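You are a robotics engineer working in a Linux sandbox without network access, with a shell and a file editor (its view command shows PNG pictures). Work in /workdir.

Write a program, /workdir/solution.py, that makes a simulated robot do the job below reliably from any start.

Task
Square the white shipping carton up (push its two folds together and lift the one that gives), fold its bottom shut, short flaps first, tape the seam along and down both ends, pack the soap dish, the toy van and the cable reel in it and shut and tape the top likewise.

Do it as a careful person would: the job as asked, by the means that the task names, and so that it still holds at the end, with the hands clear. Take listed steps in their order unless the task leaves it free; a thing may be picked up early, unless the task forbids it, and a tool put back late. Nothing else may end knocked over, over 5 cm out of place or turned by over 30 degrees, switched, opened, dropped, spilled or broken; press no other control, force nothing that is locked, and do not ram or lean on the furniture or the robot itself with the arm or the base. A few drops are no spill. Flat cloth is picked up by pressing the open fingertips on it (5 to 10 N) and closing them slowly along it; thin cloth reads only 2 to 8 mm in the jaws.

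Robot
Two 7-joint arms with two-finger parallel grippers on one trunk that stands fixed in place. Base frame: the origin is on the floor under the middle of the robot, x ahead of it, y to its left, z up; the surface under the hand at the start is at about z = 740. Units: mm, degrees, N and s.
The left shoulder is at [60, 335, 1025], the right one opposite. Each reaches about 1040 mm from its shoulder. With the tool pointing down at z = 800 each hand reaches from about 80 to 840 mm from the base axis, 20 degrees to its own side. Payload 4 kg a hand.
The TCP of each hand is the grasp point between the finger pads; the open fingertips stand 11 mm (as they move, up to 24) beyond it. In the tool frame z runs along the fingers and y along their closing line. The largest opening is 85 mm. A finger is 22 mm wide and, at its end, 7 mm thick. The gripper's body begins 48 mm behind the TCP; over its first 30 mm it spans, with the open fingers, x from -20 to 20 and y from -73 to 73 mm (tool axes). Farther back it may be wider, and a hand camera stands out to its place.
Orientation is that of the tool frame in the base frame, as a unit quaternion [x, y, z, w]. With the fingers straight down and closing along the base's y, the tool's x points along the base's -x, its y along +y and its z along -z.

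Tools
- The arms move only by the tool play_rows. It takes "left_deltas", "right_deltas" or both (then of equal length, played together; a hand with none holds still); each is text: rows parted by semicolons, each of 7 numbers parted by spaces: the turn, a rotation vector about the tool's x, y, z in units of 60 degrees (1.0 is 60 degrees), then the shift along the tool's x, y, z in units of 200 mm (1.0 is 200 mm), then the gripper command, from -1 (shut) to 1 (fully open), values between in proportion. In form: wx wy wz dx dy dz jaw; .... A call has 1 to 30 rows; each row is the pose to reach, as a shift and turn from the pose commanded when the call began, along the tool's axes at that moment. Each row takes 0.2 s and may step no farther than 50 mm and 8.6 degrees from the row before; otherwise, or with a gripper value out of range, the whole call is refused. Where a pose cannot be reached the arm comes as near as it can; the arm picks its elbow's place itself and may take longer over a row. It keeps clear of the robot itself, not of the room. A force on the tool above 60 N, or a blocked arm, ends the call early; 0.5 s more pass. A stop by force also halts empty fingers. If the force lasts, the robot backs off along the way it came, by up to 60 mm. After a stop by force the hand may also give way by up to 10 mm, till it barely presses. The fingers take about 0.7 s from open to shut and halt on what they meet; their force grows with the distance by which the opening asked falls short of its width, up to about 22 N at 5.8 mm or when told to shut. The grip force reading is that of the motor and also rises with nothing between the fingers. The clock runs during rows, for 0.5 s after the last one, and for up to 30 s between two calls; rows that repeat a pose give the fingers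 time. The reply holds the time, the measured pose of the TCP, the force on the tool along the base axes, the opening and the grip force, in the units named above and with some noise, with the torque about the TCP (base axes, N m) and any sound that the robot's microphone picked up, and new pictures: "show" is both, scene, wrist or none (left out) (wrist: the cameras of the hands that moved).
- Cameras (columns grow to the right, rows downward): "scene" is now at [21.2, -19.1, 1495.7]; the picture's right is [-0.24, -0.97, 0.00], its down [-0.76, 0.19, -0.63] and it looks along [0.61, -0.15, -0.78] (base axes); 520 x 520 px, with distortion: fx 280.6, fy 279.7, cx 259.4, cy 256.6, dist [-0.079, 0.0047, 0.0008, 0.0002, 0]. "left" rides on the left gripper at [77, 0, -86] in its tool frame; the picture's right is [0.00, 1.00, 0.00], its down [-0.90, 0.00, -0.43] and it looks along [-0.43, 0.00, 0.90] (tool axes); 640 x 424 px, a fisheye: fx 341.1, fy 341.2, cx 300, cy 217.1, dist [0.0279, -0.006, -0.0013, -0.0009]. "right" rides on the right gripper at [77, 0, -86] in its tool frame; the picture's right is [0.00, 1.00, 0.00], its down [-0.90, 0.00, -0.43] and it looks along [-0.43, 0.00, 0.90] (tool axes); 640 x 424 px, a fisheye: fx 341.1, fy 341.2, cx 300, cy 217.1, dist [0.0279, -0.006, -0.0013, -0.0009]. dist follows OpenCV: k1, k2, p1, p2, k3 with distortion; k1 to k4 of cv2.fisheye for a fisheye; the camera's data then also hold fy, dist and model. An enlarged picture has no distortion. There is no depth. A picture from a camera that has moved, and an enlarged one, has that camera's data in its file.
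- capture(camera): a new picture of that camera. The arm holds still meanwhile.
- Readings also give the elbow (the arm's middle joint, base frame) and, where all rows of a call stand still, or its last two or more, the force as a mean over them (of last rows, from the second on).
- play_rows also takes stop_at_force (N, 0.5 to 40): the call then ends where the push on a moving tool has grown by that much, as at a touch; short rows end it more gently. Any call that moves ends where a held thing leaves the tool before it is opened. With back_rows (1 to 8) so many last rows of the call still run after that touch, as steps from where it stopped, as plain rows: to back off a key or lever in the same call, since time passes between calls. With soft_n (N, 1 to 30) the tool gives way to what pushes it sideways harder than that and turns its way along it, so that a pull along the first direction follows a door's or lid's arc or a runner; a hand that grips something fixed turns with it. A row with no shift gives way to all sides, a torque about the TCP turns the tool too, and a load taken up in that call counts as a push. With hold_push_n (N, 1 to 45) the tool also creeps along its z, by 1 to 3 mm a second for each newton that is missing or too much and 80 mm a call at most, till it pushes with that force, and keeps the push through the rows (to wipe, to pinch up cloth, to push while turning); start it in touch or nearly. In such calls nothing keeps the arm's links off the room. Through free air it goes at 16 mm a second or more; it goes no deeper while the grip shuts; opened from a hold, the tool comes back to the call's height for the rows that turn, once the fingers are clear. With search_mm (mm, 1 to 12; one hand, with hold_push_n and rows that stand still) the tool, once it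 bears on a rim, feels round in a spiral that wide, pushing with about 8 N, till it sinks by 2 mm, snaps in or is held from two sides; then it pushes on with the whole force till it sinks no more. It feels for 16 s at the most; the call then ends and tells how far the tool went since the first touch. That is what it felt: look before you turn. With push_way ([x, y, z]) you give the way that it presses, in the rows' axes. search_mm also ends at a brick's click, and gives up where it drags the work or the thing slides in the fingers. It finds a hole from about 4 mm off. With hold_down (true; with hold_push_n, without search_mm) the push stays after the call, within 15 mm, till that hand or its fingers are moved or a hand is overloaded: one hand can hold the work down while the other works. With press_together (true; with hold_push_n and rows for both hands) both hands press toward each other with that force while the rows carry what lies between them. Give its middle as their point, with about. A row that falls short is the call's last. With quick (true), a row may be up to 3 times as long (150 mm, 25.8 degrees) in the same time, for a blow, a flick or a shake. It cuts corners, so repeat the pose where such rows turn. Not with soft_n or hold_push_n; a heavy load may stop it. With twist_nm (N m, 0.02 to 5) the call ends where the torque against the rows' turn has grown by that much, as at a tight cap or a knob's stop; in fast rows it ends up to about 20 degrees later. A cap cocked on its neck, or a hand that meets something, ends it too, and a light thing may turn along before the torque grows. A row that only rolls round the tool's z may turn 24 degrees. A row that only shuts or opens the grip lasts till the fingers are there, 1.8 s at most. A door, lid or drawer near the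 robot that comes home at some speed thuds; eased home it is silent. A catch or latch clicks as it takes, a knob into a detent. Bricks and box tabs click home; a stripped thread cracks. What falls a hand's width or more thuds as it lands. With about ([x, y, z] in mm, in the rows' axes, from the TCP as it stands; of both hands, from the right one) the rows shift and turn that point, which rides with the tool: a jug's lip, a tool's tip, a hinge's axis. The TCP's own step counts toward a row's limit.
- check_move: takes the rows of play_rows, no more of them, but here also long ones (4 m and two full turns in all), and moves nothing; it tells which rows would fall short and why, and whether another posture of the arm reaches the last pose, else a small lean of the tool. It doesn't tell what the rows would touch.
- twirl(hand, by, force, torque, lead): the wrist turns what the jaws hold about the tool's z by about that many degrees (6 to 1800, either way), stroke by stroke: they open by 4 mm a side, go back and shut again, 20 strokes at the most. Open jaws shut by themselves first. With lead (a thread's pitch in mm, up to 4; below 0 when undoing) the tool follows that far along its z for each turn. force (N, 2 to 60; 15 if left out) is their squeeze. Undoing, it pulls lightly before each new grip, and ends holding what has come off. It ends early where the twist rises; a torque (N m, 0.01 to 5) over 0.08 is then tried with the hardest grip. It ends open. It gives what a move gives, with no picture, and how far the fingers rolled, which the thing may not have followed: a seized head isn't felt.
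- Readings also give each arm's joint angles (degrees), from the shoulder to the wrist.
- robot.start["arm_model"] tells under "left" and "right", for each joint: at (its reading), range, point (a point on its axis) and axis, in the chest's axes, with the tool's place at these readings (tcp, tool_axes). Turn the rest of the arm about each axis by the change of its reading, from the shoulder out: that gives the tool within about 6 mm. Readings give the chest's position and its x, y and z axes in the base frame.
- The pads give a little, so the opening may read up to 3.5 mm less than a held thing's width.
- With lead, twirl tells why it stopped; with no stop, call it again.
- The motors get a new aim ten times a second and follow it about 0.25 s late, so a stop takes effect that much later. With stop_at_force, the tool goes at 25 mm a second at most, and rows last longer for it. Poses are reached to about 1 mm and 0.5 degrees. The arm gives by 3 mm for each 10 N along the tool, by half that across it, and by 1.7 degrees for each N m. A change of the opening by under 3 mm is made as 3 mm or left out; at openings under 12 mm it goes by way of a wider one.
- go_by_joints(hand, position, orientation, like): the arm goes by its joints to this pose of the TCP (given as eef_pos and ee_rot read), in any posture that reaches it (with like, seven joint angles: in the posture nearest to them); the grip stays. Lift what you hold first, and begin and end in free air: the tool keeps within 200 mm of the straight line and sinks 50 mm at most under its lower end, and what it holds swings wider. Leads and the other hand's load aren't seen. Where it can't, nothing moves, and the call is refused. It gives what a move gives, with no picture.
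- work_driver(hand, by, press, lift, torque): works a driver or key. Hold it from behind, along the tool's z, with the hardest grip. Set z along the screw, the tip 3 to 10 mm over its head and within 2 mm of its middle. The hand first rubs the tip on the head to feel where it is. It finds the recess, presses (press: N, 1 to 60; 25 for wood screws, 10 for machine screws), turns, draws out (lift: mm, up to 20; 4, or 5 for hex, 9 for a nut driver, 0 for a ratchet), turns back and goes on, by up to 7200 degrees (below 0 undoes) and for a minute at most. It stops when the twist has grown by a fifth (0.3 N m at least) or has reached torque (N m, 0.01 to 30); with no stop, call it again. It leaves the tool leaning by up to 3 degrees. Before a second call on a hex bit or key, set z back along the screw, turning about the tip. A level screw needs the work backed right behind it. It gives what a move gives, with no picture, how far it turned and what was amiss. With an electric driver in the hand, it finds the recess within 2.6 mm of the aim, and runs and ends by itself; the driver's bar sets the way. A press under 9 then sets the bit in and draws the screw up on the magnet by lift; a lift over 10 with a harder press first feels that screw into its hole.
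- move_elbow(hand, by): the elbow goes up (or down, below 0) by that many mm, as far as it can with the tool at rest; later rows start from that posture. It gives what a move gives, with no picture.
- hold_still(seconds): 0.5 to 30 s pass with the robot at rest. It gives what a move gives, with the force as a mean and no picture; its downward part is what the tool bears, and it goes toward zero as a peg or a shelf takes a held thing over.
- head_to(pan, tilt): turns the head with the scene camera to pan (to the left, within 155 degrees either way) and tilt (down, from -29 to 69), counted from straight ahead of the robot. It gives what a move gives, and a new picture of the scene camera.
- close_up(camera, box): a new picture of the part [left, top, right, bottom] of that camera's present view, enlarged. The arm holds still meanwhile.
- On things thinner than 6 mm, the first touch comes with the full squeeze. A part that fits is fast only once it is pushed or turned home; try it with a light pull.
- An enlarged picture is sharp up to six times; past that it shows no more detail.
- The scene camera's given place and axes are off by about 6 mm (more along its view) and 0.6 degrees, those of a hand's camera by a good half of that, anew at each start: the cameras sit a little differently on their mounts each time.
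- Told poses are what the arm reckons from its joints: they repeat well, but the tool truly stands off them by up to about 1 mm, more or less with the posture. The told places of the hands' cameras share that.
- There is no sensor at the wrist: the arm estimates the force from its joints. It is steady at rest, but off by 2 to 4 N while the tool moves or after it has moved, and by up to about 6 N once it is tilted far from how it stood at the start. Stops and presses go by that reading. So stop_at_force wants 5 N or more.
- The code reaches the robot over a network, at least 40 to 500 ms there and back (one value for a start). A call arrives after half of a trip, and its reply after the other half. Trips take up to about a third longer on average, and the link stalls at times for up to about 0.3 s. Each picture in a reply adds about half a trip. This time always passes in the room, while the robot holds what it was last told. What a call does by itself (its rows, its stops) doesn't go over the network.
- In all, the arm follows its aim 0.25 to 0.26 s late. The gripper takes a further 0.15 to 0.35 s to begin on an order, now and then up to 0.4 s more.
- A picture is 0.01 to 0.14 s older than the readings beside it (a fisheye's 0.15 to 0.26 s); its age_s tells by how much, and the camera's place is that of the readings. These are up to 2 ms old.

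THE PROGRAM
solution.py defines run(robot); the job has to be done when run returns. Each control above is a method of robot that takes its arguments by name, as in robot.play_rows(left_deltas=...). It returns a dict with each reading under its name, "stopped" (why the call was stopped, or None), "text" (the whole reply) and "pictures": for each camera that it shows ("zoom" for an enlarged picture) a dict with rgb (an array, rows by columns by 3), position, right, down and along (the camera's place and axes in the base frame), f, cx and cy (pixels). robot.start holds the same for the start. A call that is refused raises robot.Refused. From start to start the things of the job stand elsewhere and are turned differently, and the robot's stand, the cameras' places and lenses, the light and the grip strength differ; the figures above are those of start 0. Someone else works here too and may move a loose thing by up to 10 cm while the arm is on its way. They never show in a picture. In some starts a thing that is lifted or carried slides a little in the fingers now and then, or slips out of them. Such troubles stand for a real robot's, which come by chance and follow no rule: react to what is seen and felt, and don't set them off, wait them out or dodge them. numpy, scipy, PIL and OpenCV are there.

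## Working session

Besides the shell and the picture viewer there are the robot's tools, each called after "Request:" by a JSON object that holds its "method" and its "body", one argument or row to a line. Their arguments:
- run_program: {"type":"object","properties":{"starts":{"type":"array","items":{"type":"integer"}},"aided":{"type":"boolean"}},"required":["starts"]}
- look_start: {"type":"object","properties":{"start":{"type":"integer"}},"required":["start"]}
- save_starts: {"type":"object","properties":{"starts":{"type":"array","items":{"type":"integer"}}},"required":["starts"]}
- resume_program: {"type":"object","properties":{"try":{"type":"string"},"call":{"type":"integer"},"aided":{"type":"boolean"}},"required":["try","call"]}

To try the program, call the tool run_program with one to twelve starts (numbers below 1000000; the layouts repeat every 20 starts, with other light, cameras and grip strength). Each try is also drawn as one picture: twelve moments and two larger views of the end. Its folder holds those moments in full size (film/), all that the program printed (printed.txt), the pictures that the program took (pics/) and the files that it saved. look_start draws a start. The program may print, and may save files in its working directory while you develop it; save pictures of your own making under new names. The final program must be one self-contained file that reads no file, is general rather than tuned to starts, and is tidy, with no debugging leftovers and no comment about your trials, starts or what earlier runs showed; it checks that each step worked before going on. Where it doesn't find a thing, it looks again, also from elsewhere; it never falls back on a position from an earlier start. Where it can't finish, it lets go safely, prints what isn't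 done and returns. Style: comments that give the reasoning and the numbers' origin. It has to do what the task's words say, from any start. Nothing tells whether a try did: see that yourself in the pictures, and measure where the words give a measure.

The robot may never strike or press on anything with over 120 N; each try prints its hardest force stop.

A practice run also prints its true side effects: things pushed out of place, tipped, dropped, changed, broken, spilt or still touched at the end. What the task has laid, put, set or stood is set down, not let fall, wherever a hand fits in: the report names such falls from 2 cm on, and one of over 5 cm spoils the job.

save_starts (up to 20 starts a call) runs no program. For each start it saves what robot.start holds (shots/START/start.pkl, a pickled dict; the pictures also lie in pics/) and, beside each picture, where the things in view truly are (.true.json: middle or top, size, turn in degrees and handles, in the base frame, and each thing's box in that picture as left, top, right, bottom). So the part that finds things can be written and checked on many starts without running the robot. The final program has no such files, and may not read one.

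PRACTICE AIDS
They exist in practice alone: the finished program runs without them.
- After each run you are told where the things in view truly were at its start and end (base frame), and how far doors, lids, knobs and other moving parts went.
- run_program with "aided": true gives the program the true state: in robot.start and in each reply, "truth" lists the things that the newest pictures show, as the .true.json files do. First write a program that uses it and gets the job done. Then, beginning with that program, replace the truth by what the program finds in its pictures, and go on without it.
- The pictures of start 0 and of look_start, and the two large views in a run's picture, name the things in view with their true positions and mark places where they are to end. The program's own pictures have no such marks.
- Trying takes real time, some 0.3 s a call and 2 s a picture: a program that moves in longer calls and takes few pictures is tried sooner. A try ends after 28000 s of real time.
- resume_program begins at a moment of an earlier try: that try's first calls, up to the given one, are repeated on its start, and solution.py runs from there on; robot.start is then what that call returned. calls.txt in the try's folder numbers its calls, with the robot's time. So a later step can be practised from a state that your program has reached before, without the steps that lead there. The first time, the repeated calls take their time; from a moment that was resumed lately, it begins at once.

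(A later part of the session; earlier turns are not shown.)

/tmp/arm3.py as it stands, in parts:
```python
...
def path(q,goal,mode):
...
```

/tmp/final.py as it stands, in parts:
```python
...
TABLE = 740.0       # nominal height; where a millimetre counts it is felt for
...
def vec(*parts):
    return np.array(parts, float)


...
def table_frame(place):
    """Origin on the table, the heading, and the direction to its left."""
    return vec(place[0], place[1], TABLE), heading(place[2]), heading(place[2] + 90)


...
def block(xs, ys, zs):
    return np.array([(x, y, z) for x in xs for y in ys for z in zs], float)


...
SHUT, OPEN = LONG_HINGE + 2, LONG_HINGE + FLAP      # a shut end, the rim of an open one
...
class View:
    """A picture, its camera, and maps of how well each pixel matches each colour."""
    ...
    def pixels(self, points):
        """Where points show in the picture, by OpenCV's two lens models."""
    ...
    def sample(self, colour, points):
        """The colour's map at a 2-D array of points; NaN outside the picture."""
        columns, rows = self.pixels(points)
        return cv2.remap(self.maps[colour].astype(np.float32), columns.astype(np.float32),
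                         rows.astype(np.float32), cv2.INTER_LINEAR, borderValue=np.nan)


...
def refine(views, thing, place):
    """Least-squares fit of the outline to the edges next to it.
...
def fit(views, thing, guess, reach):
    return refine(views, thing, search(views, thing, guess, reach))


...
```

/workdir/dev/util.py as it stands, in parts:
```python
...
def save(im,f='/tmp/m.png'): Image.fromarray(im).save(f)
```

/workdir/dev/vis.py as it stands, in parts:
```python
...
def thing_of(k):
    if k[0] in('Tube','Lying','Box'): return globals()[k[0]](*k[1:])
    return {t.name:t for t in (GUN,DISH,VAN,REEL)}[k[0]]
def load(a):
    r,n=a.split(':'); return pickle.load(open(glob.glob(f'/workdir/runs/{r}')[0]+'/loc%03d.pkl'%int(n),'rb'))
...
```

```bash
cd /workdir && for s in 109 116; do echo "##### $s"; awk '/== 13/,/TROUBLE/' runs/060_start$s/log.txt | grep -v JOINTS | cut -c1-150 | head -64; done
```

```text
##### 109
== 13 fold the long top flaps
301 t690 travel | L p[454 252 968] e[-0.7 0.3 -0.3] F[1.2 -0.6 -0.4] M[0.0 0.1 0.0] w0 q[-11 18 -11 104 -17 60 -81] | R p[454 -42 968] e[-0.5 -0.9 -0.
  LOC 39 Box 53.5 90 -40 2 guess [455 105 90] seen [454.0 101.2 88.7] 0.63
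305 t694 bring_to | L p[455 247 837] e[0.1 0.2 -0.7] F[-0.1 -0.7 1.6] M[0.0 0.1 0.2] w0 q[-10 31 -12 114 -20 37 -74] | R p[454 -37 838] e[-1.0 -0.5 0.
306 t696 squeeze | L p[455 225 838] e[0.4 4.0 -0.4] F[1.2 8.2 0.6] M[-0.2 0.4 0.0] w0 q[-7 31 -11 114 -20 36 -76] | R p[454 -16 838] e[-0.9 -5.1 -0.4]
307 t702 bring_to | L p[518 157 898] e[-0.5 -0.5 0.6] F[1.7 -1.1 2.0] M[-0.1 0.2 -0.1] w0 q[0 41 -20 80 -3 70 -57] | R p[300 -39 898] e[-1.1 -0.9 0.1]
308 t706 travel | L p[302 180 1007] e[-1.2 0.7 -0.2] F[1.9 -1.2 4.1] M[0.2 0.3 0.2] w0 q[8 -7 -17 121 -7 57 -130] | R p[516 -58 1009] e[-0.2 -0.3 1.1]
  LOC 40 Box 53.5 90 -40 2 guess [410 60 42] seen [406.8 58.6 42.6] 0.56
312 t712 fold_long_flaps | L p[362 114 918] e[-0.3 0.3 0.2] F[2.7 0.9 2.4] M[-0.1 0.7 -0.2] w0 q[15 11 -20 125 -0 30 -142] | R p[457 7 918] e[-0.5 -0.
313 t713 fold_long_flaps | L p[364 111 916] e[-1.0 1.2 -0.6] F[-1.5 1.9 0.1] M[-0.3 0.1 -0.1] w0 q[15 11 -20 126 -0 28 -141] | R p[454 10 917] e[0.3 -
314 t714 fold_long_flaps | L p[368 107 914] e[-0.6 1.4 -0.1] F[0.4 3.8 0.9] M[-0.4 0.3 -0.1] w0 q[14 11 -20 126 -1 26 -140] | R p[451 13 914] e[0.7 -2
315 t717 fold_long_flaps | L p[388 85 873] e[-0.1 0.5 2.9] F[-2.0 1.6 8.7] M[-0.1 0.3 0.2] w0 q[16 19 -19 132 -2 6 -137] | R p[432 35 873] e[0.2 -0.8 
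317 t730 fold_long_flaps | L p[350 126 935] e[-0.7 0.0 -0.8] F[1.8 0.5 1.3] M[-0.0 0.2 -0.1] w0 q[7 5 -25 129 -7 28 -133] | R p[469 -6 936] e[-0.2 -1.
-- done 13 call 317 t730 
== 14 tape the top
318 t735 travel | L p[389 391 1150] e[-0.4 0.2 -0.4] F[1.9 -0.5 0.7] M[-0.1 0.3 -0.1] w0 q[-7 4 3 83 1 95 4] | R p[390 -392 1151] e[0.0 -1.1 0.5] F[-0
319 t736 unwind | L p[389 391 1150] e[-0.6 0.2 -0.3] F[1.9 -0.5 0.6] M[-0.0 0.3 -0.1] w0 q[-7 4 3 83 1 95 4]
323 t742 unwind | R p[389 -392 1151] e[-0.2 -0.7 0.6] F[-0.1 0.2 0.4] M[0.0 0.1 0.1] w0 q[-8 4 3 83 1 95 4]
327 t752 travel | L p[431 410 962] e[0.2 -0.1 0.3] F[1.2 -0.2 3.4] M[0.1 0.2 0.1] w85 q[-23 16 -14 105 4 60 -169]
  LOC 41 tape gun 1 guess [472 425 -3] seen [471.4 424.8 -3.2] 1.00
330 t756 travel | L p[431 410 962] e[0.4 -0.0 0.2] F[1.2 -0.2 3.5] M[0.1 0.2 0.1] w55 q[-23 16 -14 105 4 60 -169]
331 t764 come_down | L p[431 410 772] e[0.2 0.3 -0.4] F[2.3 0.0 3.1] M[-0.1 0.2 0.2] w55 q[-7 36 7 119 -10 26 -155]
332 t766 grip | L p[431 410 772] e[0.1 0.1 -0.2] F[2.4 0.6 3.3] M[-0.2 0.1 0.2] w22 q[-7 36 7 119 -10 26 -155]
334 t770 fetch | L p[431 410 922] e[0.1 0.2 0.5] F[1.9 -2.0 -3.7] M[0.2 0.5 -0.1] w22 q[-4 18 11 110 -4 53 -160]
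335 t774 travel | L p[380 120 1150] e[0.1 -0.5 -0.5] F[2.1 0.2 -0.9] M[0.1 0.4 0.1] w22 q[25 10 -10 77 2 94 -140]
336 t775 travel | R p[389 -391 1150] e[-0.2 0.1 -0.5] F[0.1 -1.6 0.4] M[0.1 0.2 0.0] w0 q[-37 6 -31 82 4 95 0]
  GUN None model centre [407.8 81.8 1121.9] [406.8 85.8 1147.0]
  LOC 42 tape gun 1 guess [0 0 20 0] seen [12.3 6.6 20.6 -21.9] 0.91
340 t783 travel | R p[444 -16 1183] e[0.4 -0.9 -0.3] F[1.6 -1.3 -0.3] M[0.1 0.4 -0.1] w0 q[16 20 -8 65 -27 90 -100]
341 t787 seat | R p[438 6 1102] e[0.0 -1.2 0.1] F[1.7 -3.6 1.1] M[0.2 0.2 -0.1] w0 q[18 21 -8 78 -27 76 -95]
342 t788 seat | R p[448 -31 1158] e[-0.0 -0.4 0.2] F[2.7 -0.9 -0.2] M[0.2 0.4 0.1] w0 q[14 19 -7 70 -28 87 -96]
343 t789 travel | L p[380 120 1150] e[0.1 0.1 -0.2] F[2.8 -1.0 -2.7] M[0.2 0.5 0.0] w22 q[25 10 -10 77 2 93 -140]
344 t793 travel | R p[390 -390 1151] e[0.8 0.6 -0.1] F[0.4 0.8 0.1] M[-0.2 0.1 -0.0] w0 q[-20 5 -11 82 2 95 2]
  GUN None model centre [407.8 81.8 1121.9] [406.8 85.8 1147.0]
  LOC 43 tape gun 1 guess [0 0 20 0] seen [10.9 11.1 35.7 -22.4] 0.90
348 t803 travel | L p[266 -75 1093] e[0.0 0.2 -0.7] F[2.3 -0.3 -2.1] M[0.0 0.3 0.0] w22 q[18 -5 -61 126 71 28 -86]
349 t807 travel | R p[460 106 988] e[-0.0 0.7 -0.5] F[-0.7 0.1 -1.6] M[-0.2 -0.0 0.1] w85 q[35 45 -30 55 21 84 -17]
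  LOC 44 Box 53.5 90 50 1 guess [410 60 42] seen [405.6 56.3 41.9] 0.84
352 t811 hold_down | R p[462 106 862] e[1.3 0.8 9.3] F[-2.8 -2.7 13.7] M[-0.1 0.0 0.1] w62 q[34 50 -27 68 23 66 -20]
353 t814 lay_strip | L p[262 -79 982] e[0.5 1.2 0.7] F[2.1 1.0 -2.6] M[-0.2 0.1 0.1] w22 q[38 25 -63 137 105 62 -124]
354 t817 roll | L p[276 -67 982] e[0.4 0.1 -0.7] F[1.7 -1.0 -3.0] M[0.1 0.1 0.1] w22 q[33 24 -63 139 108 59 -125]
355 t818 roll | L p[277 -66 983] e[0.1 -0.2 -0.1] F[0.1 0.9 -4.9] M[-0.1 -0.1 -0.1] w22 q[33 23 -64 139 108 59 -124]
356 t819 roll | L p[279 -64 983] e[0.3 0.1 0.0] F[2.6 -0.5 -4.8] M[-0.1 0.0 -0.1] w22 q[32 23 -64 139 108 59 -124]
357 t820 roll | L p[280 -63 983] e[-0.6 -0.3 0.3] F[-0.9 -1.2 -2.1] M[-0.2 0.3 -0.1] w22 q[32 23 -64 139 109 58 -125]
358 t821 roll | L p[281 -62 982] e[-0.6 -0.7 -0.5] F[-0.5 -1.6 -2.7] M[-0.3 0.5 -0.1] w22 q[31 23 -64 140 110 58 -126]
359 t822 roll | L p[282 -61 983] e[-1.2 -0.7 0.0] F[-1.1 -3.6 -3.3] M[-0.3 0.4 0.0] w22 q[30 23 -64 140 110 57 -126]
360 t823 roll | L p[283 -60 983] e[-1.7 -1.0 0.1] F[-1.0 -1.5 -3.4] M[-0.5 0.6 -0.1] w22 q[29 22 -64 140 110 57 -126]
361 t824 roll | L p[285 -59 983] e[-1.7 -1.7 0.0] F[-2.5 -2.8 -1.4] M[-0.5 0.9 -0.1] w22 q[28 22 -64 140 111 56 -126]
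362 t825 roll | L p[285 -58 983] e[-2.3 -2.0 -0.2] F[-1.6 -3.1 -1.9] M[-0.6 0.9 -0.1] w22 q[28 22 -65 140 112 56 -127]
363 t826 roll | L p[286 -57 983] e[-2.7 -1.9 0.0] F[-3.3 -2.6 -2.2] M[-0.9 0.9 -0.1] w22 q[27 22 -65 141 112 55 -127]
364 t827 roll | L p[288 -56 983] e[-2.7 -2.5 -0.2] F[-4.8 -2.6 -2.9] M[-0.9 0.8 -0.0] w22 q[26 22 -65 141 112 55 -127]
365 t828 roll | L p[289 -55 983] e[-3.5 -3.1 0.0] F[-3.7 -3.1 -4.2] M[-1.1 0.8 -0.2] w22 q[26 22 -65 141 113 54 -127]
366 t829 roll | L p[290 -53 982] e[-3.6 -2.6 -0.4] F[-3.1 -5.1 -3.2] M[-1.1 0.9 -0.1] w22 q[25 22 -65 141 114 54 -128]
367 t831 roll | L p[289 -55 1002] e[-3.1 -2.4 -1.0] F[-2.9 -2.3 -7.5] M[-1.1 0.6 -0.2] w22 q[21 16 -67 139 109 48 -122]
368 t833 roll | L p[289 -55 1020] e[-3.1 -2.4 -1.9] F[-4.5 -3.1 -4.5] M[-0.8 0.7 0.0] w22 q[16 11 -68 137 105 41 -118]
369 t836 lay_strip | L p[278 -65 1044] e[-0.1 0.2 -0.2] F[3.1 0.2 -2.2] M[0.1 0.2 0.0] w22 q[30 14 -67 131 92 58 -102]
370 t838 roll | L p[272 -70 1034] e[-0.0 -0.2 0.2] F[2.4 0.9 -1.1] M[0.2 0.0 -0.0] w22 q[35 17 -66 131 93 62 -105]
371 t839 roll | L p[273 -69 1034] e[0.6 0.7 1.2] F[1.0 0.0 2.5] M[0.2 -0.2 0.1] w22 q[35 17 -66 131 93 62 -105]
372 t840 roll | L p[272 -69 1033] e[-0.5 0.7 1.6] F[1.4 0.9 4.3] M[0.1 -0.3 -0.1] w22 q[36 18 -65 131 93 63 -105]
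373 t841 roll | L p[273 -69 1032] e[-0.1 0.5 2.4] F[0.8 0.4 5.0] M[0.2 -0.5 0.0] w22 q[36 18 -65 132 93 63 -105]
374 t842 roll | L p[274 -68 1031] e[0.2 0.5 2.7] F[2.1 0.1 7.4] M[0.4 -0.4 0.0] w22 q[36 18 -65 132 93 64 -105]
375 t844 roll | L p[288 -55 1032] e[0.1 1.1 1.9] F[2.3 -1.4 2.8] M[0.2 -0.5 0.1] w22 q[30 15 -66 134 95 58 -105]
376 t845 roll | L p[289 -55 1031] e[0.1 0.7 2.8] F[1.5 -0.7 5.7] M[0.5 -0.6 0.3] w22 q[31 16 -66 134 95 59 -105]
377 t846 roll | L p[303 -42 1032] e[0.1 0.5 1.6] F[0.5 -0.4 4.6] M[0.2 -0.6 -0.0] w22 q[25 13 -66 135 98 53 -105]
##### 116
== 13 fold the long top flaps
291 t694 travel | L p[455 251 969] e[0.4 -0.1 1.0] F[0.7 1.1 0.0] M[-0.1 0.2 -0.3] w0 q[-12 18 -12 103 -16 60 -81] | R p[454 -41 967] e[-0.5 0.3 -0.5]
  LOC 39 Box 53.5 90 -40 2 guess [455 105 90] seen [453.7 106.3 91.4] 0.57
295 t698 bring_to | L p[456 246 839] e[1.3 -0.3 1.4] F[1.3 2.9 0.8] M[-0.3 0.4 -0.3] w0 q[-11 31 -12 114 -19 38 -74] | R p[453 -35 837] e[-1.8 1.1 -0.
296 t700 squeeze | L p[457 226 839] e[1.6 4.6 1.0] F[0.0 11.5 0.0] M[-0.5 0.2 -0.2] w0 q[-7 31 -12 114 -19 36 -78] | R p[454 -16 837] e[-0.8 -5.0 -1.0
297 t707 bring_to | L p[499 148 898] e[-0.2 -0.1 -0.2] F[1.1 2.2 1.2] M[-0.4 0.5 -0.1] w0 q[2 39 -19 84 -4 68 -58] | R p[280 -47 898] e[-0.9 0.8 -0.0]
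298 t712 travel | L p[284 169 1008] e[1.2 0.1 -0.0] F[1.0 1.6 -0.4] M[-0.1 0.3 -0.1] w0 q[7 -9 -21 122 -8 57 -130] | R p[495 -68 1008] e[-1.1 -0.3 -0.
  LOC 40 Box 53.5 90 -40 2 guess [390 50 42] seen [388.1 47.9 42.6] 0.56
302 t718 fold_long_flaps | L p[343 104 918] e[1.0 0.4 0.2] F[-0.1 2.8 0.5] M[-0.1 0.2 -0.2] w0 q[14 10 -24 126 3 30 -145] | R p[437 -2 917] e[-0.1 0.0
303 t719 fold_long_flaps | L p[345 101 917] e[0.2 0.7 -0.0] F[-2.0 2.9 0.3] M[-0.1 0.1 -0.2] w0 q[14 10 -24 127 2 28 -144] | R p[434 1 916] e[0.2 -0.3
304 t720 fold_long_flaps | L p[349 97 914] e[0.1 0.7 -0.3] F[-1.6 4.3 -1.0] M[0.0 0.2 -0.2] w0 q[14 10 -24 128 3 25 -144] | R p[431 5 914] e[0.3 -0.2 
305 t723 fold_long_flaps | L p[369 74 872] e[1.4 -0.1 2.4] F[-0.8 4.8 5.6] M[-0.4 0.4 -0.1] w0 q[22 18 -17 134 6 5 -146] | R p[412 26 873] e[0.0 0.6 3
307 t737 fold_long_flaps | L p[331 116 937] e[0.5 0.2 0.5] F[2.0 0.9 -0.5] M[-0.2 0.4 -0.1] w0 q[8 3 -27 131 -6 27 -134] | R p[447 -15 935] e[-1.4 0.5
-- done 13 call 307 t737 
== 14 tape the top
308 t741 travel | L p[390 391 1151] e[0.8 0.2 0.3] F[2.2 1.3 0.4] M[-0.3 0.4 -0.2] w0 q[-5 4 6 83 0 95 4] | R p[387 -390 1150] e[-2.1 0.5 -0.3] F[1.5 
309 t743 unwind | L p[389 390 1151] e[-0.0 -0.9 0.1] F[2.9 1.2 0.7] M[-0.2 0.5 -0.3] w0 q[-5 4 5 83 0 95 4]
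314 t756 travel | L p[380 358 962] e[-0.6 -0.6 -0.1] F[1.5 1.3 0.2] M[-0.2 0.4 -0.2] w85 q[-63 26 -78 113 28 64 158]
  LOC 41 tape gun 1 guess [422 372 355] seen [423.7 370.5 354.9] 1.00
317 t759 travel | L p[382 357 962] e[0.2 -0.3 0.0] F[1.6 2.0 0.9] M[-0.1 0.4 -0.2] w55 q[-62 26 -77 113 28 64 158]
318 t768 come_down | L p[382 357 772] e[-0.2 -0.0 0.0] F[2.7 1.1 1.1] M[-0.1 0.4 -0.1] w55 q[-38 43 -46 128 60 35 130]
319 t770 grip | L p[382 357 772] e[-0.6 -0.2 0.1] F[2.7 0.1 1.7] M[-0.0 0.3 -0.1] w22 q[-38 43 -46 128 60 35 131]
321 t774 fetch | L p[382 357 922] e[0.2 -0.0 0.0] F[2.1 1.2 -4.0] M[-0.1 0.7 -0.1] w22 q[-57 29 -72 117 32 58 154]
323 t785 travel | L p[380 120 1150] e[-0.4 0.2 -0.1] F[2.5 0.2 -3.1] M[0.1 0.7 -0.1] w22 q[3 13 -39 76 8 94 -146]
324 t786 travel | R p[387 -390 1150] e[-2.1 0.3 -0.3] F[0.4 2.4 0.1] M[-0.5 0.2 0.0] w0 q[-36 6 -29 82 3 95 0]
  GUN None model centre [407.8 81.8 1121.9] [406.8 85.8 1147.0]
  LOC 42 tape gun 1 guess [0 0 20 0] seen [-5.4 8.3 11.3 -12.1] 0.91
328 t793 travel | R p[441 -7 1203] e[-0.8 0.7 -0.4] F[0.2 4.0 2.0] M[-0.7 0.0 0.1] w0 q[18 21 -8 60 -27 94 -103]
   TEXT 329 stopped in row 8 (right hand): the force on the tool changed by as much as was asked; the commanded pose now lies on the row's line, as fa
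329 t798 seat | R p[438 2 1111] e[0.0 0.0 0.0] F[2.5 4.1 -0.5] M[-0.5 0.3 0.3] w0 q[18 20 -8 77 -27 78 -96]
330 t799 seat | R p[448 -31 1159] e[0.7 -0.1 0.6] F[1.6 4.5 -0.6] M[-0.5 0.1 0.2] w0 q[14 20 -7 70 -28 87 -95]
331 t800 travel | L p[380 121 1150] e[-0.2 0.8 -0.1] F[1.5 0.4 -3.8] M[0.2 0.4 0.0] w22 q[4 12 -39 76 8 94 -146]
332 t804 travel | R p[390 -391 1150] e[0.7 -0.1 -0.9] F[-0.3 3.8 0.8] M[-0.7 0.2 0.1] w0 q[-20 5 -12 83 2 95 3]
  GUN None model centre [407.8 81.8 1121.9] [406.8 85.8 1147.0]
  LOC 43 tape gun 1 guess [0 0 20 0] seen [-6.3 13.4 33.4 -12.8] 0.90
336 t811 travel | R p[445 -19 1154] e[0.3 0.3 0.6] F[2.7 2.7 0.3] M[-0.3 0.1 0.4] w0 q[19 20 -3 70 -29 87 -95]
337 t814 seat | R p[439 6 1104] e[1.4 -0.8 1.2] F[2.6 -0.3 3.7] M[-0.3 0.2 0.1] w0 q[22 21 -3 78 -29 77 -94]
338 t816 seat | R p[448 -31 1158] e[0.3 -0.3 0.4] F[2.7 4.4 1.3] M[-0.7 0.1 0.3] w0 q[18 19 -2 70 -29 88 -94]
339 t817 travel | L p[380 120 1150] e[-0.2 0.3 -0.3] F[1.9 1.8 -4.2] M[-0.2 0.6 -0.1] w22 q[4 13 -39 76 8 94 -146]
340 t820 travel | R p[389 -391 1150] e[0.2 -0.0 -0.2] F[1.0 3.5 0.5] M[-0.5 0.3 0.0] w0 q[-20 5 -11 83 2 95 2]
  GUN None model centre [407.8 81.8 1121.9] [406.8 85.8 1147.0]
  LOC 44 tape gun 1 guess [0 0 20 0] seen [-6.2 13.5 35.7 -13.2] 0.90
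344 t829 travel | L p[246 -86 1092] e[-0.5 -0.3 -1.6] F[0.7 2.4 -6.6] M[-0.3 -0.0 -0.6] w22 q[-9 -22 -76 125 24 13 -43]
345 t833 travel | R p[441 97 988] e[0.7 1.1 -0.0] F[0.6 2.3 2.5] M[-0.4 0.4 0.1] w85 q[34 42 -31 61 20 82 -19]
  LOC 45 Box 53.5 90 50 1 guess [390 50 42] seen [388.1 49.0 42.0] 0.77
348 t837 hold_down | R p[442 97 862] e[1.3 1.8 9.3] F[-0.1 2.1 15.9] M[-0.5 0.3 0.1] w62 q[33 48 -29 74 24 64 -23]
349 t840 lay_strip | L p[242 -89 979] e[0.1 0.7 -1.7] F[0.6 2.6 -4.4] M[-0.2 0.3 -0.6] w22 q[-34 -36 -98 136 18 -10 -48]
350 t841 roll | L p[256 -76 981] e[0.7 0.9 -1.4] F[0.8 1.4 -4.1] M[0.0 0.5 -0.6] w22 q[-36 -34 -97 138 20 -13 -46]
351 t842 roll | L p[257 -75 981] e[-0.1 0.5 -1.7] F[0.6 1.3 -3.9] M[-0.1 0.3 -0.5] w22 q[-36 -34 -97 138 20 -13 -46]
352 t844 roll | L p[259 -73 982] e[0.1 1.0 -1.2] F[-0.7 0.5 -4.2] M[-0.3 0.5 -0.5] w22 q[-36 -34 -97 138 20 -13 -46]
353 t845 roll | L p[260 -73 981] e[-0.1 -0.1 -1.5] F[-1.7 -0.2 -4.5] M[-0.5 0.6 -0.6] w22 q[-37 -34 -97 138 20 -14 -45]
354 t846 roll | L p[261 -72 982] e[-0.7 -0.2 -0.9] F[-2.5 -0.8 -5.8] M[-0.8 0.7 -0.4] w22 q[-37 -33 -96 139 20 -14 -45]
355 t847 roll | L p[262 -71 982] e[-1.2 -1.0 -0.8] F[-3.4 -1.9 -5.3] M[-0.4 0.7 -0.3] w22 q[-38 -33 -97 139 20 -15 -45]
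356 t848 roll | L p[263 -70 982] e[-1.7 -1.2 -0.8] F[-3.7 -1.8 -5.3] M[-0.8 0.5 -0.2] w22 q[-38 -32 -97 139 20 -15 -45]
357 t849 roll | L p[265 -69 982] e[-1.7 -1.8 -0.6] F[-4.4 -2.2 -5.9] M[-0.8 0.8 -0.3] w22 q[-38 -32 -97 139 20 -16 -45]
358 t850 roll | L p[265 -68 982] e[-2.3 -1.7 -0.3] F[-5.7 -2.9 -5.4] M[-0.9 0.9 -0.2] w22 q[-38 -32 -96 139 21 -16 -45]
359 t852 roll | L p[265 -68 1002] e[-1.2 -0.6 -0.8] F[-3.7 -1.0 -6.9] M[-0.9 0.7 -0.6] w22 q[-33 -29 -92 137 21 -11 -44]
360 t853 roll | L p[266 -68 1002] e[-2.1 -1.4 -0.6] F[-4.3 -1.5 -6.5] M[-0.9 1.0 -0.6] w22 q[-33 -29 -92 137 21 -11 -43]
361 t855 roll | L p[265 -69 1021] e[-0.9 -1.2 -1.1] F[-2.8 0.4 -6.3] M[-0.9 0.8 -0.9] w22 q[-28 -27 -88 135 22 -6 -42]
362 t856 roll | L p[266 -68 1021] e[-1.8 -1.6 -0.7] F[-4.1 -0.7 -5.5] M[-1.1 1.0 -0.7] w22 q[-28 -26 -88 135 22 -6 -42]
363 t860 lay_strip | L p[253 -79 1043] e[1.0 0.7 -1.9] F[1.7 2.7 -4.4] M[-0.1 0.3 -0.6] w22 q[-23 -33 -87 128 22 7 -41]
364 t861 roll | L p[246 -85 1032] e[-0.1 0.6 -1.7] F[0.4 2.5 -3.9] M[-0.1 0.5 -0.5] w22 q[-25 -35 -90 129 21 6 -42]
365 t862 roll | L p[247 -84 1032] e[0.7 1.1 -1.2] F[0.9 2.2 -4.8] M[-0.1 0.3 -0.3] w22 q[-25 -35 -90 129 21 6 -42]
366 t863 roll | L p[247 -84 1029] e[0.1 1.1 -2.0] F[0.8 3.2 -5.1] M[-0.4 0.4 -0.8] w22 q[-25 -35 -90 129 21 5 -42]
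```

```bash
cd /workdir && cat src/c_vision.py src/e_scene.py; cat dev/vis.py; sed -n 1,12p runs/059_start101/calls.txt
```

```text
# ---------------------------------------------------------------- vision
# Every thing is found the same way: the outline that its shape would have in a picture
# is slid over a map of the thing's colour, coarsely at first, then edge by edge.

def ramp(value, low, high):
    return np.clip((value - low) / (high - low), 0, 1)


class View:
    """A picture, its camera, and maps of how well each pixel matches each colour."""

    def __init__(self, picture, error=(0, 0, 0)):
        self.camera = picture
        self.axes = np.array([picture[k] for k in ("right", "down", "along")], float)
        self.eye = picture["position"] - error @ self.axes
        rgb = cv2.GaussianBlur(np.asarray(picture["rgb"], np.float32), (0, 0), 0.7)
        red, green, blue = np.log(rgb + 8).transpose(2, 0, 1)
        # Log ratios don't change with shading. The wooden table, the warmest of the
        # large surfaces, serves as the reference for each camera's cast and gain.
        rg, gb, light = red - green, green - blue, rgb.max(axis=2)
        warmth = gb + rg / 2
        wood = light > 0.55 * np.percentile(light, 90)
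        likely = wood & (gb > 0.1) & (gb < 0.65) & (rg > -0.05) & (rg < 0.35)
        wood = likely if likely.sum() > 500 else wood
        wood = wood & (abs(warmth - np.percentile(warmth[wood], 75)) < 0.08)
        rg, gb = rg - np.median(rg[wood]), gb - np.median(gb[wood])
        warmth, light = gb + rg / 2, light / np.median(light[wood])
        # Each colour's limits lie about midway between it and its nearest neighbour.
        self.maps = {
            "wood": (abs(warmth) < 0.17) & (light > 0.4),
            "white": ramp(-warmth, 0.08, 0.23) * ramp(light, 0.4, 0.55) * ramp(rg, -0.45, -0.3),
            "blue": ramp(-rg - gb, 0.55, 0.85) * ramp(-gb, 0.36, 0.46),
            "teal": ramp(-rg, 0.35, 0.65) * ramp(abs(gb + 0.27), 0.24, 0.15),
            "red": ramp(rg, 0.4, 0.75) * ramp(gb, 0.2, 0.05),
            "yellow": ramp(gb - rg, 0.08, 0.22) * ramp(gb, 0, 0.08) * ramp(abs(rg), 0.28, 0.18),
            "orange": ramp(gb, 0.1, 0.25),
            "brown": ramp(warmth, 0.03, 0.17),
            "dark": ramp(light, 0.7, 0.45),
        }

    def pixels(self, points):
        """Where points show in the picture, by OpenCV's two lens models."""
        camera, k = self.camera, self.camera["dist"]
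        x, y, z = np.moveaxis((points - self.eye) @ self.axes.T, -1, 0)
        if camera.get("model") == "fisheye":
            radius = np.hypot(x, y) + 1e-9
            t = np.arctan2(radius, z)
            t2 = t * t
            scale = t * (1 + t2 * (k[0] + t2 * (k[1] + t2 * (k[2] + t2 * k[3])))) / radius
            a, b = x * scale, y * scale
        else:
            a, b = x / np.maximum(z, 1), y / np.maximum(z, 1)
            r2 = np.minimum(a * a + b * b, 3)
            gain = 1 + r2 * (k[0] + r2 * (k[1] + r2 * k[4]))
            a, b = (a * gain + 2 * k[2] * a * b + k[3] * (r2 + 2 * a * a),
                    b * gain + k[2] * (r2 + 2 * b * b) + 2 * k[3] * a * b)
        return camera["cx"] + camera["f"] * a, camera["cy"] + camera["fy"] * b

    def sample(self, colour, points):
        """The colour's map at a 2-D array of points; NaN outside the picture."""
        columns, rows = self.pixels(points)
        return cv2.remap(self.maps[colour].astype(np.float32), columns.astype(np.float32),
                         rows.astype(np.float32), cv2.INTER_LINEAR, borderValue=np.nan)


def outline(view, solids, spacing):
    """Points on the outline of some convex solids, as the view sees them.

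    Returns the points, their outward directions, and the weights that make the points
    out of the solids' corners (so that they can follow a change of the shape).
    """
    corners = np.vstack(solids)
    sight = tool_axes(corners.mean(axis=0) - view.eye, view.axes[0])

    def flatten(points):
        seen = (points - view.eye) @ sight
        return (1000 * seen[:, :2] / np.maximum(seen[:, 2:], 1)).astype(np.float32)

    flat, first, hulls, weights, edges = flatten(corners), 0, [], [], []
    for solid in solids:
        ring = first + cv2.convexHull(flat[first:first + len(solid)], returnPoints=False)[:, 0]
        first += len(solid)
        hulls.append(flat[ring])
        for i, j in zip(ring, np.roll(ring, -1)):
            count = max(1, round(np.linalg.norm(corners[j] - corners[i]) / spacing))
            for t in (np.arange(count) + 0.5) / count:
                weights.append(np.zeros(len(corners)))
                weights[-1][[i, j]] = 1 - t, t
                edges.append(corners[j] - corners[i])
    weights = np.array(weights)
    points = weights @ corners
    outward = unit(np.cross(edges, points - view.eye))
    free = np.array([all(cv2.pointPolygonTest(hull, tuple(map(float, p)), False) < 0
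                         for hull in hulls) for p in flatten(points + 5 * outward)])
    return points[free], outward[free], weights[free]


def search(views, thing, guess, reach):
    """The place within reach of a guess at which the outline best parts the thing's
    colour from its surroundings. Probes 7 mm to either side bridge the 10 mm grid."""
    steps = np.arange(-reach, reach + 1, 10.0)
    shifts = np.array([(x, y, 0) for x in steps for y in steps])
    best, found = -1, guess
    for place in thing.variants(guess):
        score = np.zeros(len(shifts))
        for view, (colour, solids) in product(views, thing.layers(place)):
            points, outward, _ = outline(view, solids, thing.spacing)
            inner, outer = (view.sample(colour, shifts[:, None] + points + side * outward)
                            for side in (-7, 7))
            score += np.nan_to_num(inner - outer).mean(axis=1)
        if score.max() > best:
            best, found = score.max(), place
            found[:2] += shifts[score.argmax(), :2]
    return found


def refine(views, thing, place):
    """Least-squares fit of the outline to the edges next to it.

    Returns the place, and the share of the outline in view that lies on an edge.
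    """
    place = np.array(place, float)
    for window in (14, 10, 7, 7):
        offsets = np.arange(-window - 2, window + 3.0)
        nudged = [thing.layers(place + nudge) for nudge in np.eye(len(place))]
        slopes, errors, in_view = [], [], 0
        for view, ((colour, solids), *others) in product(views, zip(thing.layers(place), *nudged)):
            moves = [np.vstack(other) - np.vstack(solids) for _, other in others]
            points, outward, weights = outline(view, solids, thing.spacing / 2)
            profile = view.sample(colour, points[:, None] + offsets[:, None] * outward[:, None])
            seen = ~np.isnan(profile).any(axis=1)
            fall = np.nan_to_num(profile[:, :-4] - profile[:, 4:])
            peak = np.maximum(fall - 0.8 * fall.max(axis=1, keepdims=True), 0) + 1e-9
            edge = seen & (fall.max(axis=1) > 0.35)
            errors.append((peak @ offsets[2:-2] / peak.sum(axis=1))[edge])
            slopes.append(np.stack([(weights @ m * outward).sum(axis=1) for m in moves], 1)[edge])
            in_view += seen.sum()
        slopes, errors = np.vstack(slopes), np.concatenate(errors)
        change = np.zeros(len(place))
        for _ in range(5):      # stray edges lose their weight; what no edge shows stays put
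            trusted = slopes.T / (1 + ((errors - slopes @ change) / 4) ** 2)
            change = np.linalg.solve(trusted @ slopes + 0.3 * np.eye(len(place)), trusted @ errors)
        place += change
    return place, (abs(errors - slopes @ change) < 5).sum() / max(in_view, 20)


def fit(views, thing, guess, reach):
    return refine(views, thing, search(views, thing, guess, reach))


def locate(views, thing, guess, reach):
    """The thing's place within reach of a guess, or None if the views don't show it."""
    place, share = fit(views, thing, guess, reach)
    return place if share > thing.enough else None


# ---------------------------------------------------------------- keeping track of things

class Scene:
    """Finds things, and checks before each grasp that they are still where they were."""

    def __init__(self, hands):
        self.hands = hands
        self.views = []         # from the hands, at the last approach

    def overview(self, pan=5):
        self.hands.park(*(hand for hand in HANDS if hand not in self.hands.laden))
        self.hands.call("head_to", pan=pan, tilt=58)
        return self.hands.look("scene")

    def find(self, thing, guess, reach=280):
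        """Looks with the head: ahead, to either side, and then together with the hands."""
        for pan in (5, 30, -25):
            place = locate(self.overview(pan), thing, guess, reach)
            if place is not None:
                return place
        hand = "left" if guess[1] > 0 else "right"
        if hand not in self.hands.laden:
            self.hands.travel(looking_at(hand, *guess[:2]))
            place = locate(self.hands.look(hand), thing, guess, reach)
        if place is None:
            raise Trouble(f"the {thing.name} is not to be seen")
        return place

    def approach(self, thing, place, stance):
        """Brings hands to stance(place), and returns the place that their cameras show.
        If the thing has been moved meanwhile, the hands follow it. Glare can wash out half
        of its outline; once the head has seen it there too, the rest will do."""
        enough = thing.enough
        for _ in range(5):
            poses = stance(place)
            self.hands.travel(poses)
            self.views = self.hands.look(*poses)
            seen, share = fit(self.views, thing, place, 120)
            if share <= enough:
                place, enough = self.find(thing, place, 150), thing.enough / 2
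            elif np.linalg.norm(seen[:2] - place[:2]) < 25:
                return seen
            else:
                place = seen
        raise Trouble(f"the {thing.name} does not stay in one place")


def clutter(view, flat_place, points):
    """Which points of the table are taken by anything but the flat carton."""
    origin, along, across = table_frame(flat_place)
    on_carton = ((abs((points - origin) @ along + SIDE) < END + SIDE + 12)
                 & (abs((points - origin) @ across) < OPEN + 12))
    return ~on_carton & ~(view.sample("wood", points) > 0.5)


def free_spot(view, flat_place, wanted, xs, ys, room):
    """Of the spots at xs and ys, the one next to the wanted one that has bare table
    round it. Room is (to the front, to the back, to either side)."""
    spots = block(xs, ys, (TABLE,))
    patch = block(range(-room[0], room[1] + 1, 10), range(-room[2], room[2] + 1, 10), (0,))
    taken = clutter(view, flat_place, spots[:, None] + patch).mean(axis=1)
    return spots[np.argmin(3000 * taken + np.linalg.norm(spots[:, :2] - wanted, axis=1)), :2]


"""vis.py run:loc ... -> /tmp/m.png : picture, colour map, outline at fit"""
import sys,glob,pickle; sys.path.insert(0,'/workdir/dev')
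from PIL import Image, ImageDraw
exec(''.join(open(f).read() for f in sorted(glob.glob('/workdir/src/?_*.py'))))
np.set_printoptions(precision=1,suppress=True,linewidth=200)
def thing_of(k):
    if k[0] in('Tube','Lying','Box'): return globals()[k[0]](*k[1:])
    return {t.name:t for t in (GUN,DISH,VAN,REEL)}[k[0]]
def load(a):
    r,n=a.split(':'); return pickle.load(open(glob.glob(f'/workdir/runs/{r}')[0]+'/loc%03d.pkl'%int(n),'rb'))
if __name__=='__main__':
    ims=[]
    for a in sys.argv[1:]:
        d=load(a); th=thing_of(d['thing']); vs=[View(p) for p in d['pics']]
        pl,sh=fit(vs,th,d['guess'],d['reach']); print(a,d['thing'],pl,'%.2f'%sh,d['true'])
        for v in vs:
            im=Image.fromarray(v.camera['rgb']); dr=ImageDraw.Draw(im)
            p,_,_=outline(v,th.solids(pl),5); 
            for x,y in zip(*v.pixels(p)): dr.ellipse((x-.7,y-.7,x+.7,y+.7),fill=(255,0,255))
            ims+=[im,Image.fromarray((np.asarray(v.maps[th.colour],float)*255).astype('uint8')).convert('RGB')]
    w=max(i.width for i in ims); h=max(i.height for i in ims); cols=2 if len(ims)<=6 else 4
    W=Image.new('RGB',(w*cols,h*((len(ims)+cols-1)//cols)))
    for k,i in enumerate(ims): W.paste(i,((k%cols)*w,(k//cols)*h))
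    if W.width>1700: W=W.resize((1700,W.height*1700//W.width),Image.LANCZOS)
    W.save('/tmp/m.png')
1 5.9 s play_rows
2 7.4 s head_to
3 8.9 s hold_still
4 9.3 s capture
5 12.2 s hold_still
6 12.6 s capture
7 14.7 s play_rows
8 16.1 s head_to
9 17.6 s hold_still
10 18.0 s capture
11 20.0 s hold_still
12 20.4 s capture
```

```bash
cd /workdir && cat src/f_carton.py | head -120; cat src/i_job.py
```

```text
# ---------------------------------------------------------------- the carton

class Carton:
    """Squares, moves, turns and folds the carton, and knows its shape and its place."""

    def __init__(self, hands, scene):
        self.hands, self.scene = hands, scene
        self.shape, self.place = Tube(), None
        self.berth = None       # where it is to stand for the present step
        self.offsets = []       # where along its folds it has been pushed while flat

    def frame(self, place=None):
        """The centre, the way to the left hand's end, and the way to the near long wall."""
        origin, along, across = table_frame(self.place if place is None else place)
        return origin + Z * self.shape.centre, along, across

    def is_at(self, place, mm, degrees):
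        off = self.place[:3] - place[:3]
        return np.linalg.norm(off[:2]) < mm and abs(off[2]) < degrees

    def approach(self, stance):
        """A place that the hands have set is truer than a picture, unless that is far off.
        Away from its berth there may be no room to work on the carton."""
        seen = self.scene.approach(self.shape, self.place, stance)
        if not self.is_at(seen, 7, 4):
            self.place = seen
        if self.berth is not None and not self.is_at(self.berth, 25, 8):
            raise Trouble("the carton has been moved")

    # ------------------------------------------------------------ squaring

    def fold_poses(self, place, offset, angle, squeeze, left_tilt=9, slide=0, floor=(0, 0)):
        """Shut fingers with a pad's corner in the groove of each fold.

        The groove is 3.3 mm above the table. The left fold stays there while the right
        one swings about the far edge of the lower wall. The squeeze is the overtravel of
        each hand along the diagonal; slide moves the whole carton to the right.
        """
        origin, along, across = table_frame(place)
        origin = origin + across * offset - along * slide
        c, s = cos_sin(angle)
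        left = origin + along * 100 + Z * 3.3
        right = origin - along * (100 + 140 * c) + Z * (3.3 + 140 * s)
        # A leaning pad stands on its outer corner, which lifts the inner one.
        lift = max(0, 2 * PAD * cos_sin(left_tilt)[1] - 3)
        return {"left": tips_at(left - along * squeeze + Z * (lift + floor[0]),
                                leaning(along, left_tilt, along), edge=-1),
                "right": tips_at(right + unit(left - right) * squeeze + Z * floor[1],
                                 leaning(-along, 20, -along), edge=-1)}

    def best_offset(self):
        """Where along the folds to push. The board may lie close to the right fold, and the
        left one close under the shoulder. Where the carton stayed flat is a poor choice too."""
        def drawback(offset):
            left = self.fold_poses(self.place, offset, 2, -14)["left"]
            return (clutter(view, self.place, beside[None] + across * offset).sum()
                    + strain("left", left, 260) + 40 * self.offsets.count(offset))

        view, = self.hands.look("scene")
        origin, along, across = table_frame(self.place)
        beside = origin + block(range(-295, -254, 5), range(-25, 26, 5), (0,)) @ [along, across, Z]
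        return min(sorted(range(-40, 41, 10), key=abs), key=drawback)

    def feel_table(self, poses):
        """How much higher than in these poses each hand finds the table."""
        hands = self.hands
        hands.go(all_moved(poses, 14 * Z))
        hands.go(all_moved(poses, -12 * Z), stop_at_force=6)
        hands.go(15, all_moved({hand: hands.aim[hand] for hand in HANDS}, -4 * Z))
        floor = [hands.pose(hand).position[2] - poses[hand].position[2] + 0.3 for hand in HANDS]
        if abs(floor[0] - floor[1]) > 3.5 or min(hands.held_back(hand)[2] for hand in HANDS) < 1:
            raise Trouble("the fingers did not come down on bare table")
        return floor

    def open_up(self):
        """Pushes the folds together and lifts the right one till the walls are upright."""
        hands, offset = self.hands, self.best_offset()
        self.place = self.scene.approach(self.shape, self.place, lambda place: all_moved(
            self.fold_poses(place, offset, max(place[3], 2), -14), 130 * Z))
        flat = self.place[3] < 12
        start = 2 if flat else min(self.place[3], 85)

        def at(*arguments):
            return self.fold_poses(self.place, offset, *arguments, floor=floor)

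        floor = (0, 0)
        if flat:
            self.offsets.append(offset)
            floor = self.feel_table(at(2, -14))
        hands.go(100, at(start, -14), 25, at(start, 0))
        # 20 mm of overtravel is about 30 N, which the first degrees need. Later 3 N do.
        for angles in ((2, 4, 8, 14, 22, 30), range(35, 91, 5)):
            hands.go(18 if angles[0] < 30 else 40, *(
                at(angle, np.interp(angle, (2, 8, 14, 22, 30, 35), (20, 21, 14, 8, 5, 3)),
                   np.interp(angle, (30, 90), (9, 21)), np.interp(angle, (30, 90), (0, 70)))
                for angle in angles if angle >= start or angle == angles[-1] > start))
        # With 3 mm of overtravel downward the right hand holds the walls up alone.
        upright = at(90, 2, 21, 70)
        hands.go(10, {"left": upright["left"], "right": moved(upright["right"], -3 * Z)})
        _, along, _ = self.frame()
        self.place = vec(*(self.place[:2] - 70 * along[:2]), self.place[2], 90)
        clear = moved(upright["left"], 25 * along + 8 * Z)
        hands.go({"left": clear}, {"left": moved(clear, 20 * along + 170 * Z)},
                 {"left": self.on_back_wall(90, 30)}, 100, {"left": self.on_back_wall(90, 4)},
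                 12, {"left": self.on_back_wall(90, -7)},
                 75, {"right": moved(upright["right"], 60 * unit(140 * Z - 200 * along))})

    def on_back_wall(self, angle, gap):
        """Half-open left fingers on the upper wall, 25 mm from the fold that was lifted."""
        origin, along, _ = table_frame(self.place)
        c, s = cos_sin(angle)
        point = origin - along * (55 + 140 * c) + Z * (6.5 + 140 * s + gap)
        return tips_at(point, leaning(along, 15, along), 50, edge=1)

    def overfold(self, start, end, dwell):
        """Drags the upper wall on to an angle, lets the creases creep, and eases it back."""
        def at(angle, gaps):
            return {"left": self.on_back_wall(angle, np.interp(angle, (100, 125), gaps))}

        self.hands.go(40, *(at(angle, (-7, -3)) for angle in np.linspace(start, end, 12)))
# ---------------------------------------------------------------- the job

class Job:
    def __init__(self, robot):
        self.hands = Hands(robot)
        self.scene = Scene(self.hands)
        self.carton = Carton(self.hands, self.scene)
        self.gun = TapeGun(self.hands, self.scene, self.carton)
        self.packer = Packer(self.hands, self.scene, self.carton)
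        self.berths = {}

    def survey(self):
        """Finds the things, and bare table to work on."""
        def seen_or_found(thing, guess):
            place = locate([view], thing, guess, 280)
            return self.scene.find(thing, guess) if place is None else place

        # The guesses only centre the search: the gun is on the left, the goods on the right.
        flat = self.carton.place = self.scene.find(self.carton.shape, vec(420, 150, 90, 2))
        view, = self.hands.look("scene")
        self.gun.home = seen_or_found(GUN, vec(460, 420, 0))
        self.packer.places = {thing: seen_or_found(thing, vec(500, -250, 0)) for thing in PACKING}
        # Turning needs the wrists 260 mm from the shoulders, and the carton square to them.
        x, y = free_spot(view, flat, (455, 105), (455, 465), range(55, 136, 10), (80, 130, 150))
        self.berths["square"] = vec(x, y, 90)
        # For taping it stands aslant. Straighter, the gun's handle would meet the right arm;
        # more aslant, the left wrist would meet its shoulder. The gun needs room behind.
        x, y = free_spot(view, flat, (410, 60), range(390, 451, 10), range(40, 131, 10),
                         (100, 200, 120))
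        self.berths["aslant"] = vec(x, y, np.interp(y, (60, 130), (42, 49)))

    def steps(self):
        """Each step's name, the berth at which the carton stands for it, and its action."""
        def shut_and_tape(end):
            return [(f"fold the short {end} flaps", "square", carton.fold_short_flaps),
                    (f"fold the long {end} flaps", "aslant", carton.shut_long_flaps),
                    (f"tape the {end}", "aslant", self.gun.tape)]

        carton, turn = self.carton, self.carton.quarter_turn
        return [("find the things", None, self.survey),
                ("square the carton", None, carton.square),
                ("stand it bottom up", "square", partial(turn, Box(OPEN, 0, 0), away=True)),
                *shut_and_tape("bottom"),
                ("lay it down", "square", partial(turn, Lying(SHUT), away=False)),
                ("stand it top up", "square", partial(turn, Box(SHUT, 0, 0), away=False)),
                ("spread the top flaps", "square", carton.spread_long_flaps),
                *((f"pack the {thing.name}", "square", partial(self.packer.pack, thing))
                  for thing in PACKING),
                *shut_and_tape("top"),
                ("take the hands away", None, partial(self.hands.park, *HANDS))]

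    def free_hands(self):
        """After a mishap: draws the hands back, puts back what they hold, and parks them."""
        hands, self.carton.berth = self.hands, None
        hands.laden = {hand for hand in hands.laden if hands.grip(hand, 0) > 10}
        hands.retreat()
        if "right" in hands.laden:
            self.packer.put_back()
        hands.park("right")
        if "left" in hands.laden:
            self.gun.put_back()
        hands.park("left")

    def attempt(self, berth, action):
        """Tries a step up to eight times. Returns whether it worked."""
        for failures in range(8):
            try:
                if failures:
                    self.free_hands()
                    self.gun.recover()
                if berth:
                    self.carton.bring_to(self.berths[berth])
                action()
                return True
            except Trouble as trouble:
                print(f"Trouble: {trouble}")
        return False


def run(robot):
    job = Job(robot)
    steps = job.steps()
    for number, (_, berth, action) in enumerate(steps):
        if not job.attempt(berth, action):
            with suppress(Trouble):
                job.free_hands()
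            print("Not done: " + "; ".join(name for name, _, _ in steps[number:]) + ".")
            return
    print("The carton is packed, and shut and taped at both ends.")
```

```bash
cd /workdir && cat > dev/taped.py <<'EOF'
"""taped.py run:loc ... : samples of is_taped, drawn"""
import sys; sys.path.insert(0,'/workdir/dev')
from vis import *
ims=[]
for a in sys.argv[1:]:
    d=load(a); th=thing_of(d['thing']); vs=[View(p) for p in d['pics']]
    pl,sh=fit(vs,th,d['guess'],d['reach'])
    for v in vs:
        p=refine([v],th,pl)[0]
        o,al,ac=table_frame(p); c=vec(*p[:2],TABLE)+Z*th.centre
        us=range(-95,96,10)
        lines=np.array([c+block(us,(s,),SHUT+vec(0))@[al,ac,Z] for s in (-10,0,10)])
        S=v.sample('brown',lines); print(a,p); print(np.round(S*9).astype(int))
        im=Image.fromarray(v.camera['rgb']).resize((1280,848)); dr=ImageDraw.Draw(im)
        for x,y in zip(*[q.ravel()*2+.5 for q in v.pixels(lines)]): dr.ellipse((x-1.5,y-1.5,x+1.5,y+1.5),fill=(255,0,255))
        ims.append(im.crop((260,140,940,720)))
W=Image.new('RGB',(680*2,580*((len(ims)+1)//2)))
for k,i in enumerate(ims): W.paste(i,((k%2)*680,(k//2)*580))
W.save('/tmp/m.png')
EOF
python3 dev/taped.py 060_start101:43
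```

```text
060_start101:43 [409.7  66.   41.7]
[[0 0 0 1 2 5 9 9 9 9 9 9 9 9 9 9 9 0 0 0]
 [1 0 0 0 1 5 8 9 9 9 9 9 9 9 9 9 9 0 0 0]
 [3 1 0 0 2 4 8 9 9 9 9 9 9 9 9 9 9 0 0 0]]
060_start101:43 [416.6  68.   42.8]
[[9 9 9 9 9 9 9 9 9 9 9 9 9 9 9 9 0 0 0 0]
 [9 9 9 9 9 9 9 9 9 9 9 9 9 9 9 9 0 0 0 3]
 [9 9 9 9 9 9 9 9 9 9 9 9 9 9 9 9 0 0 0 0]]
```

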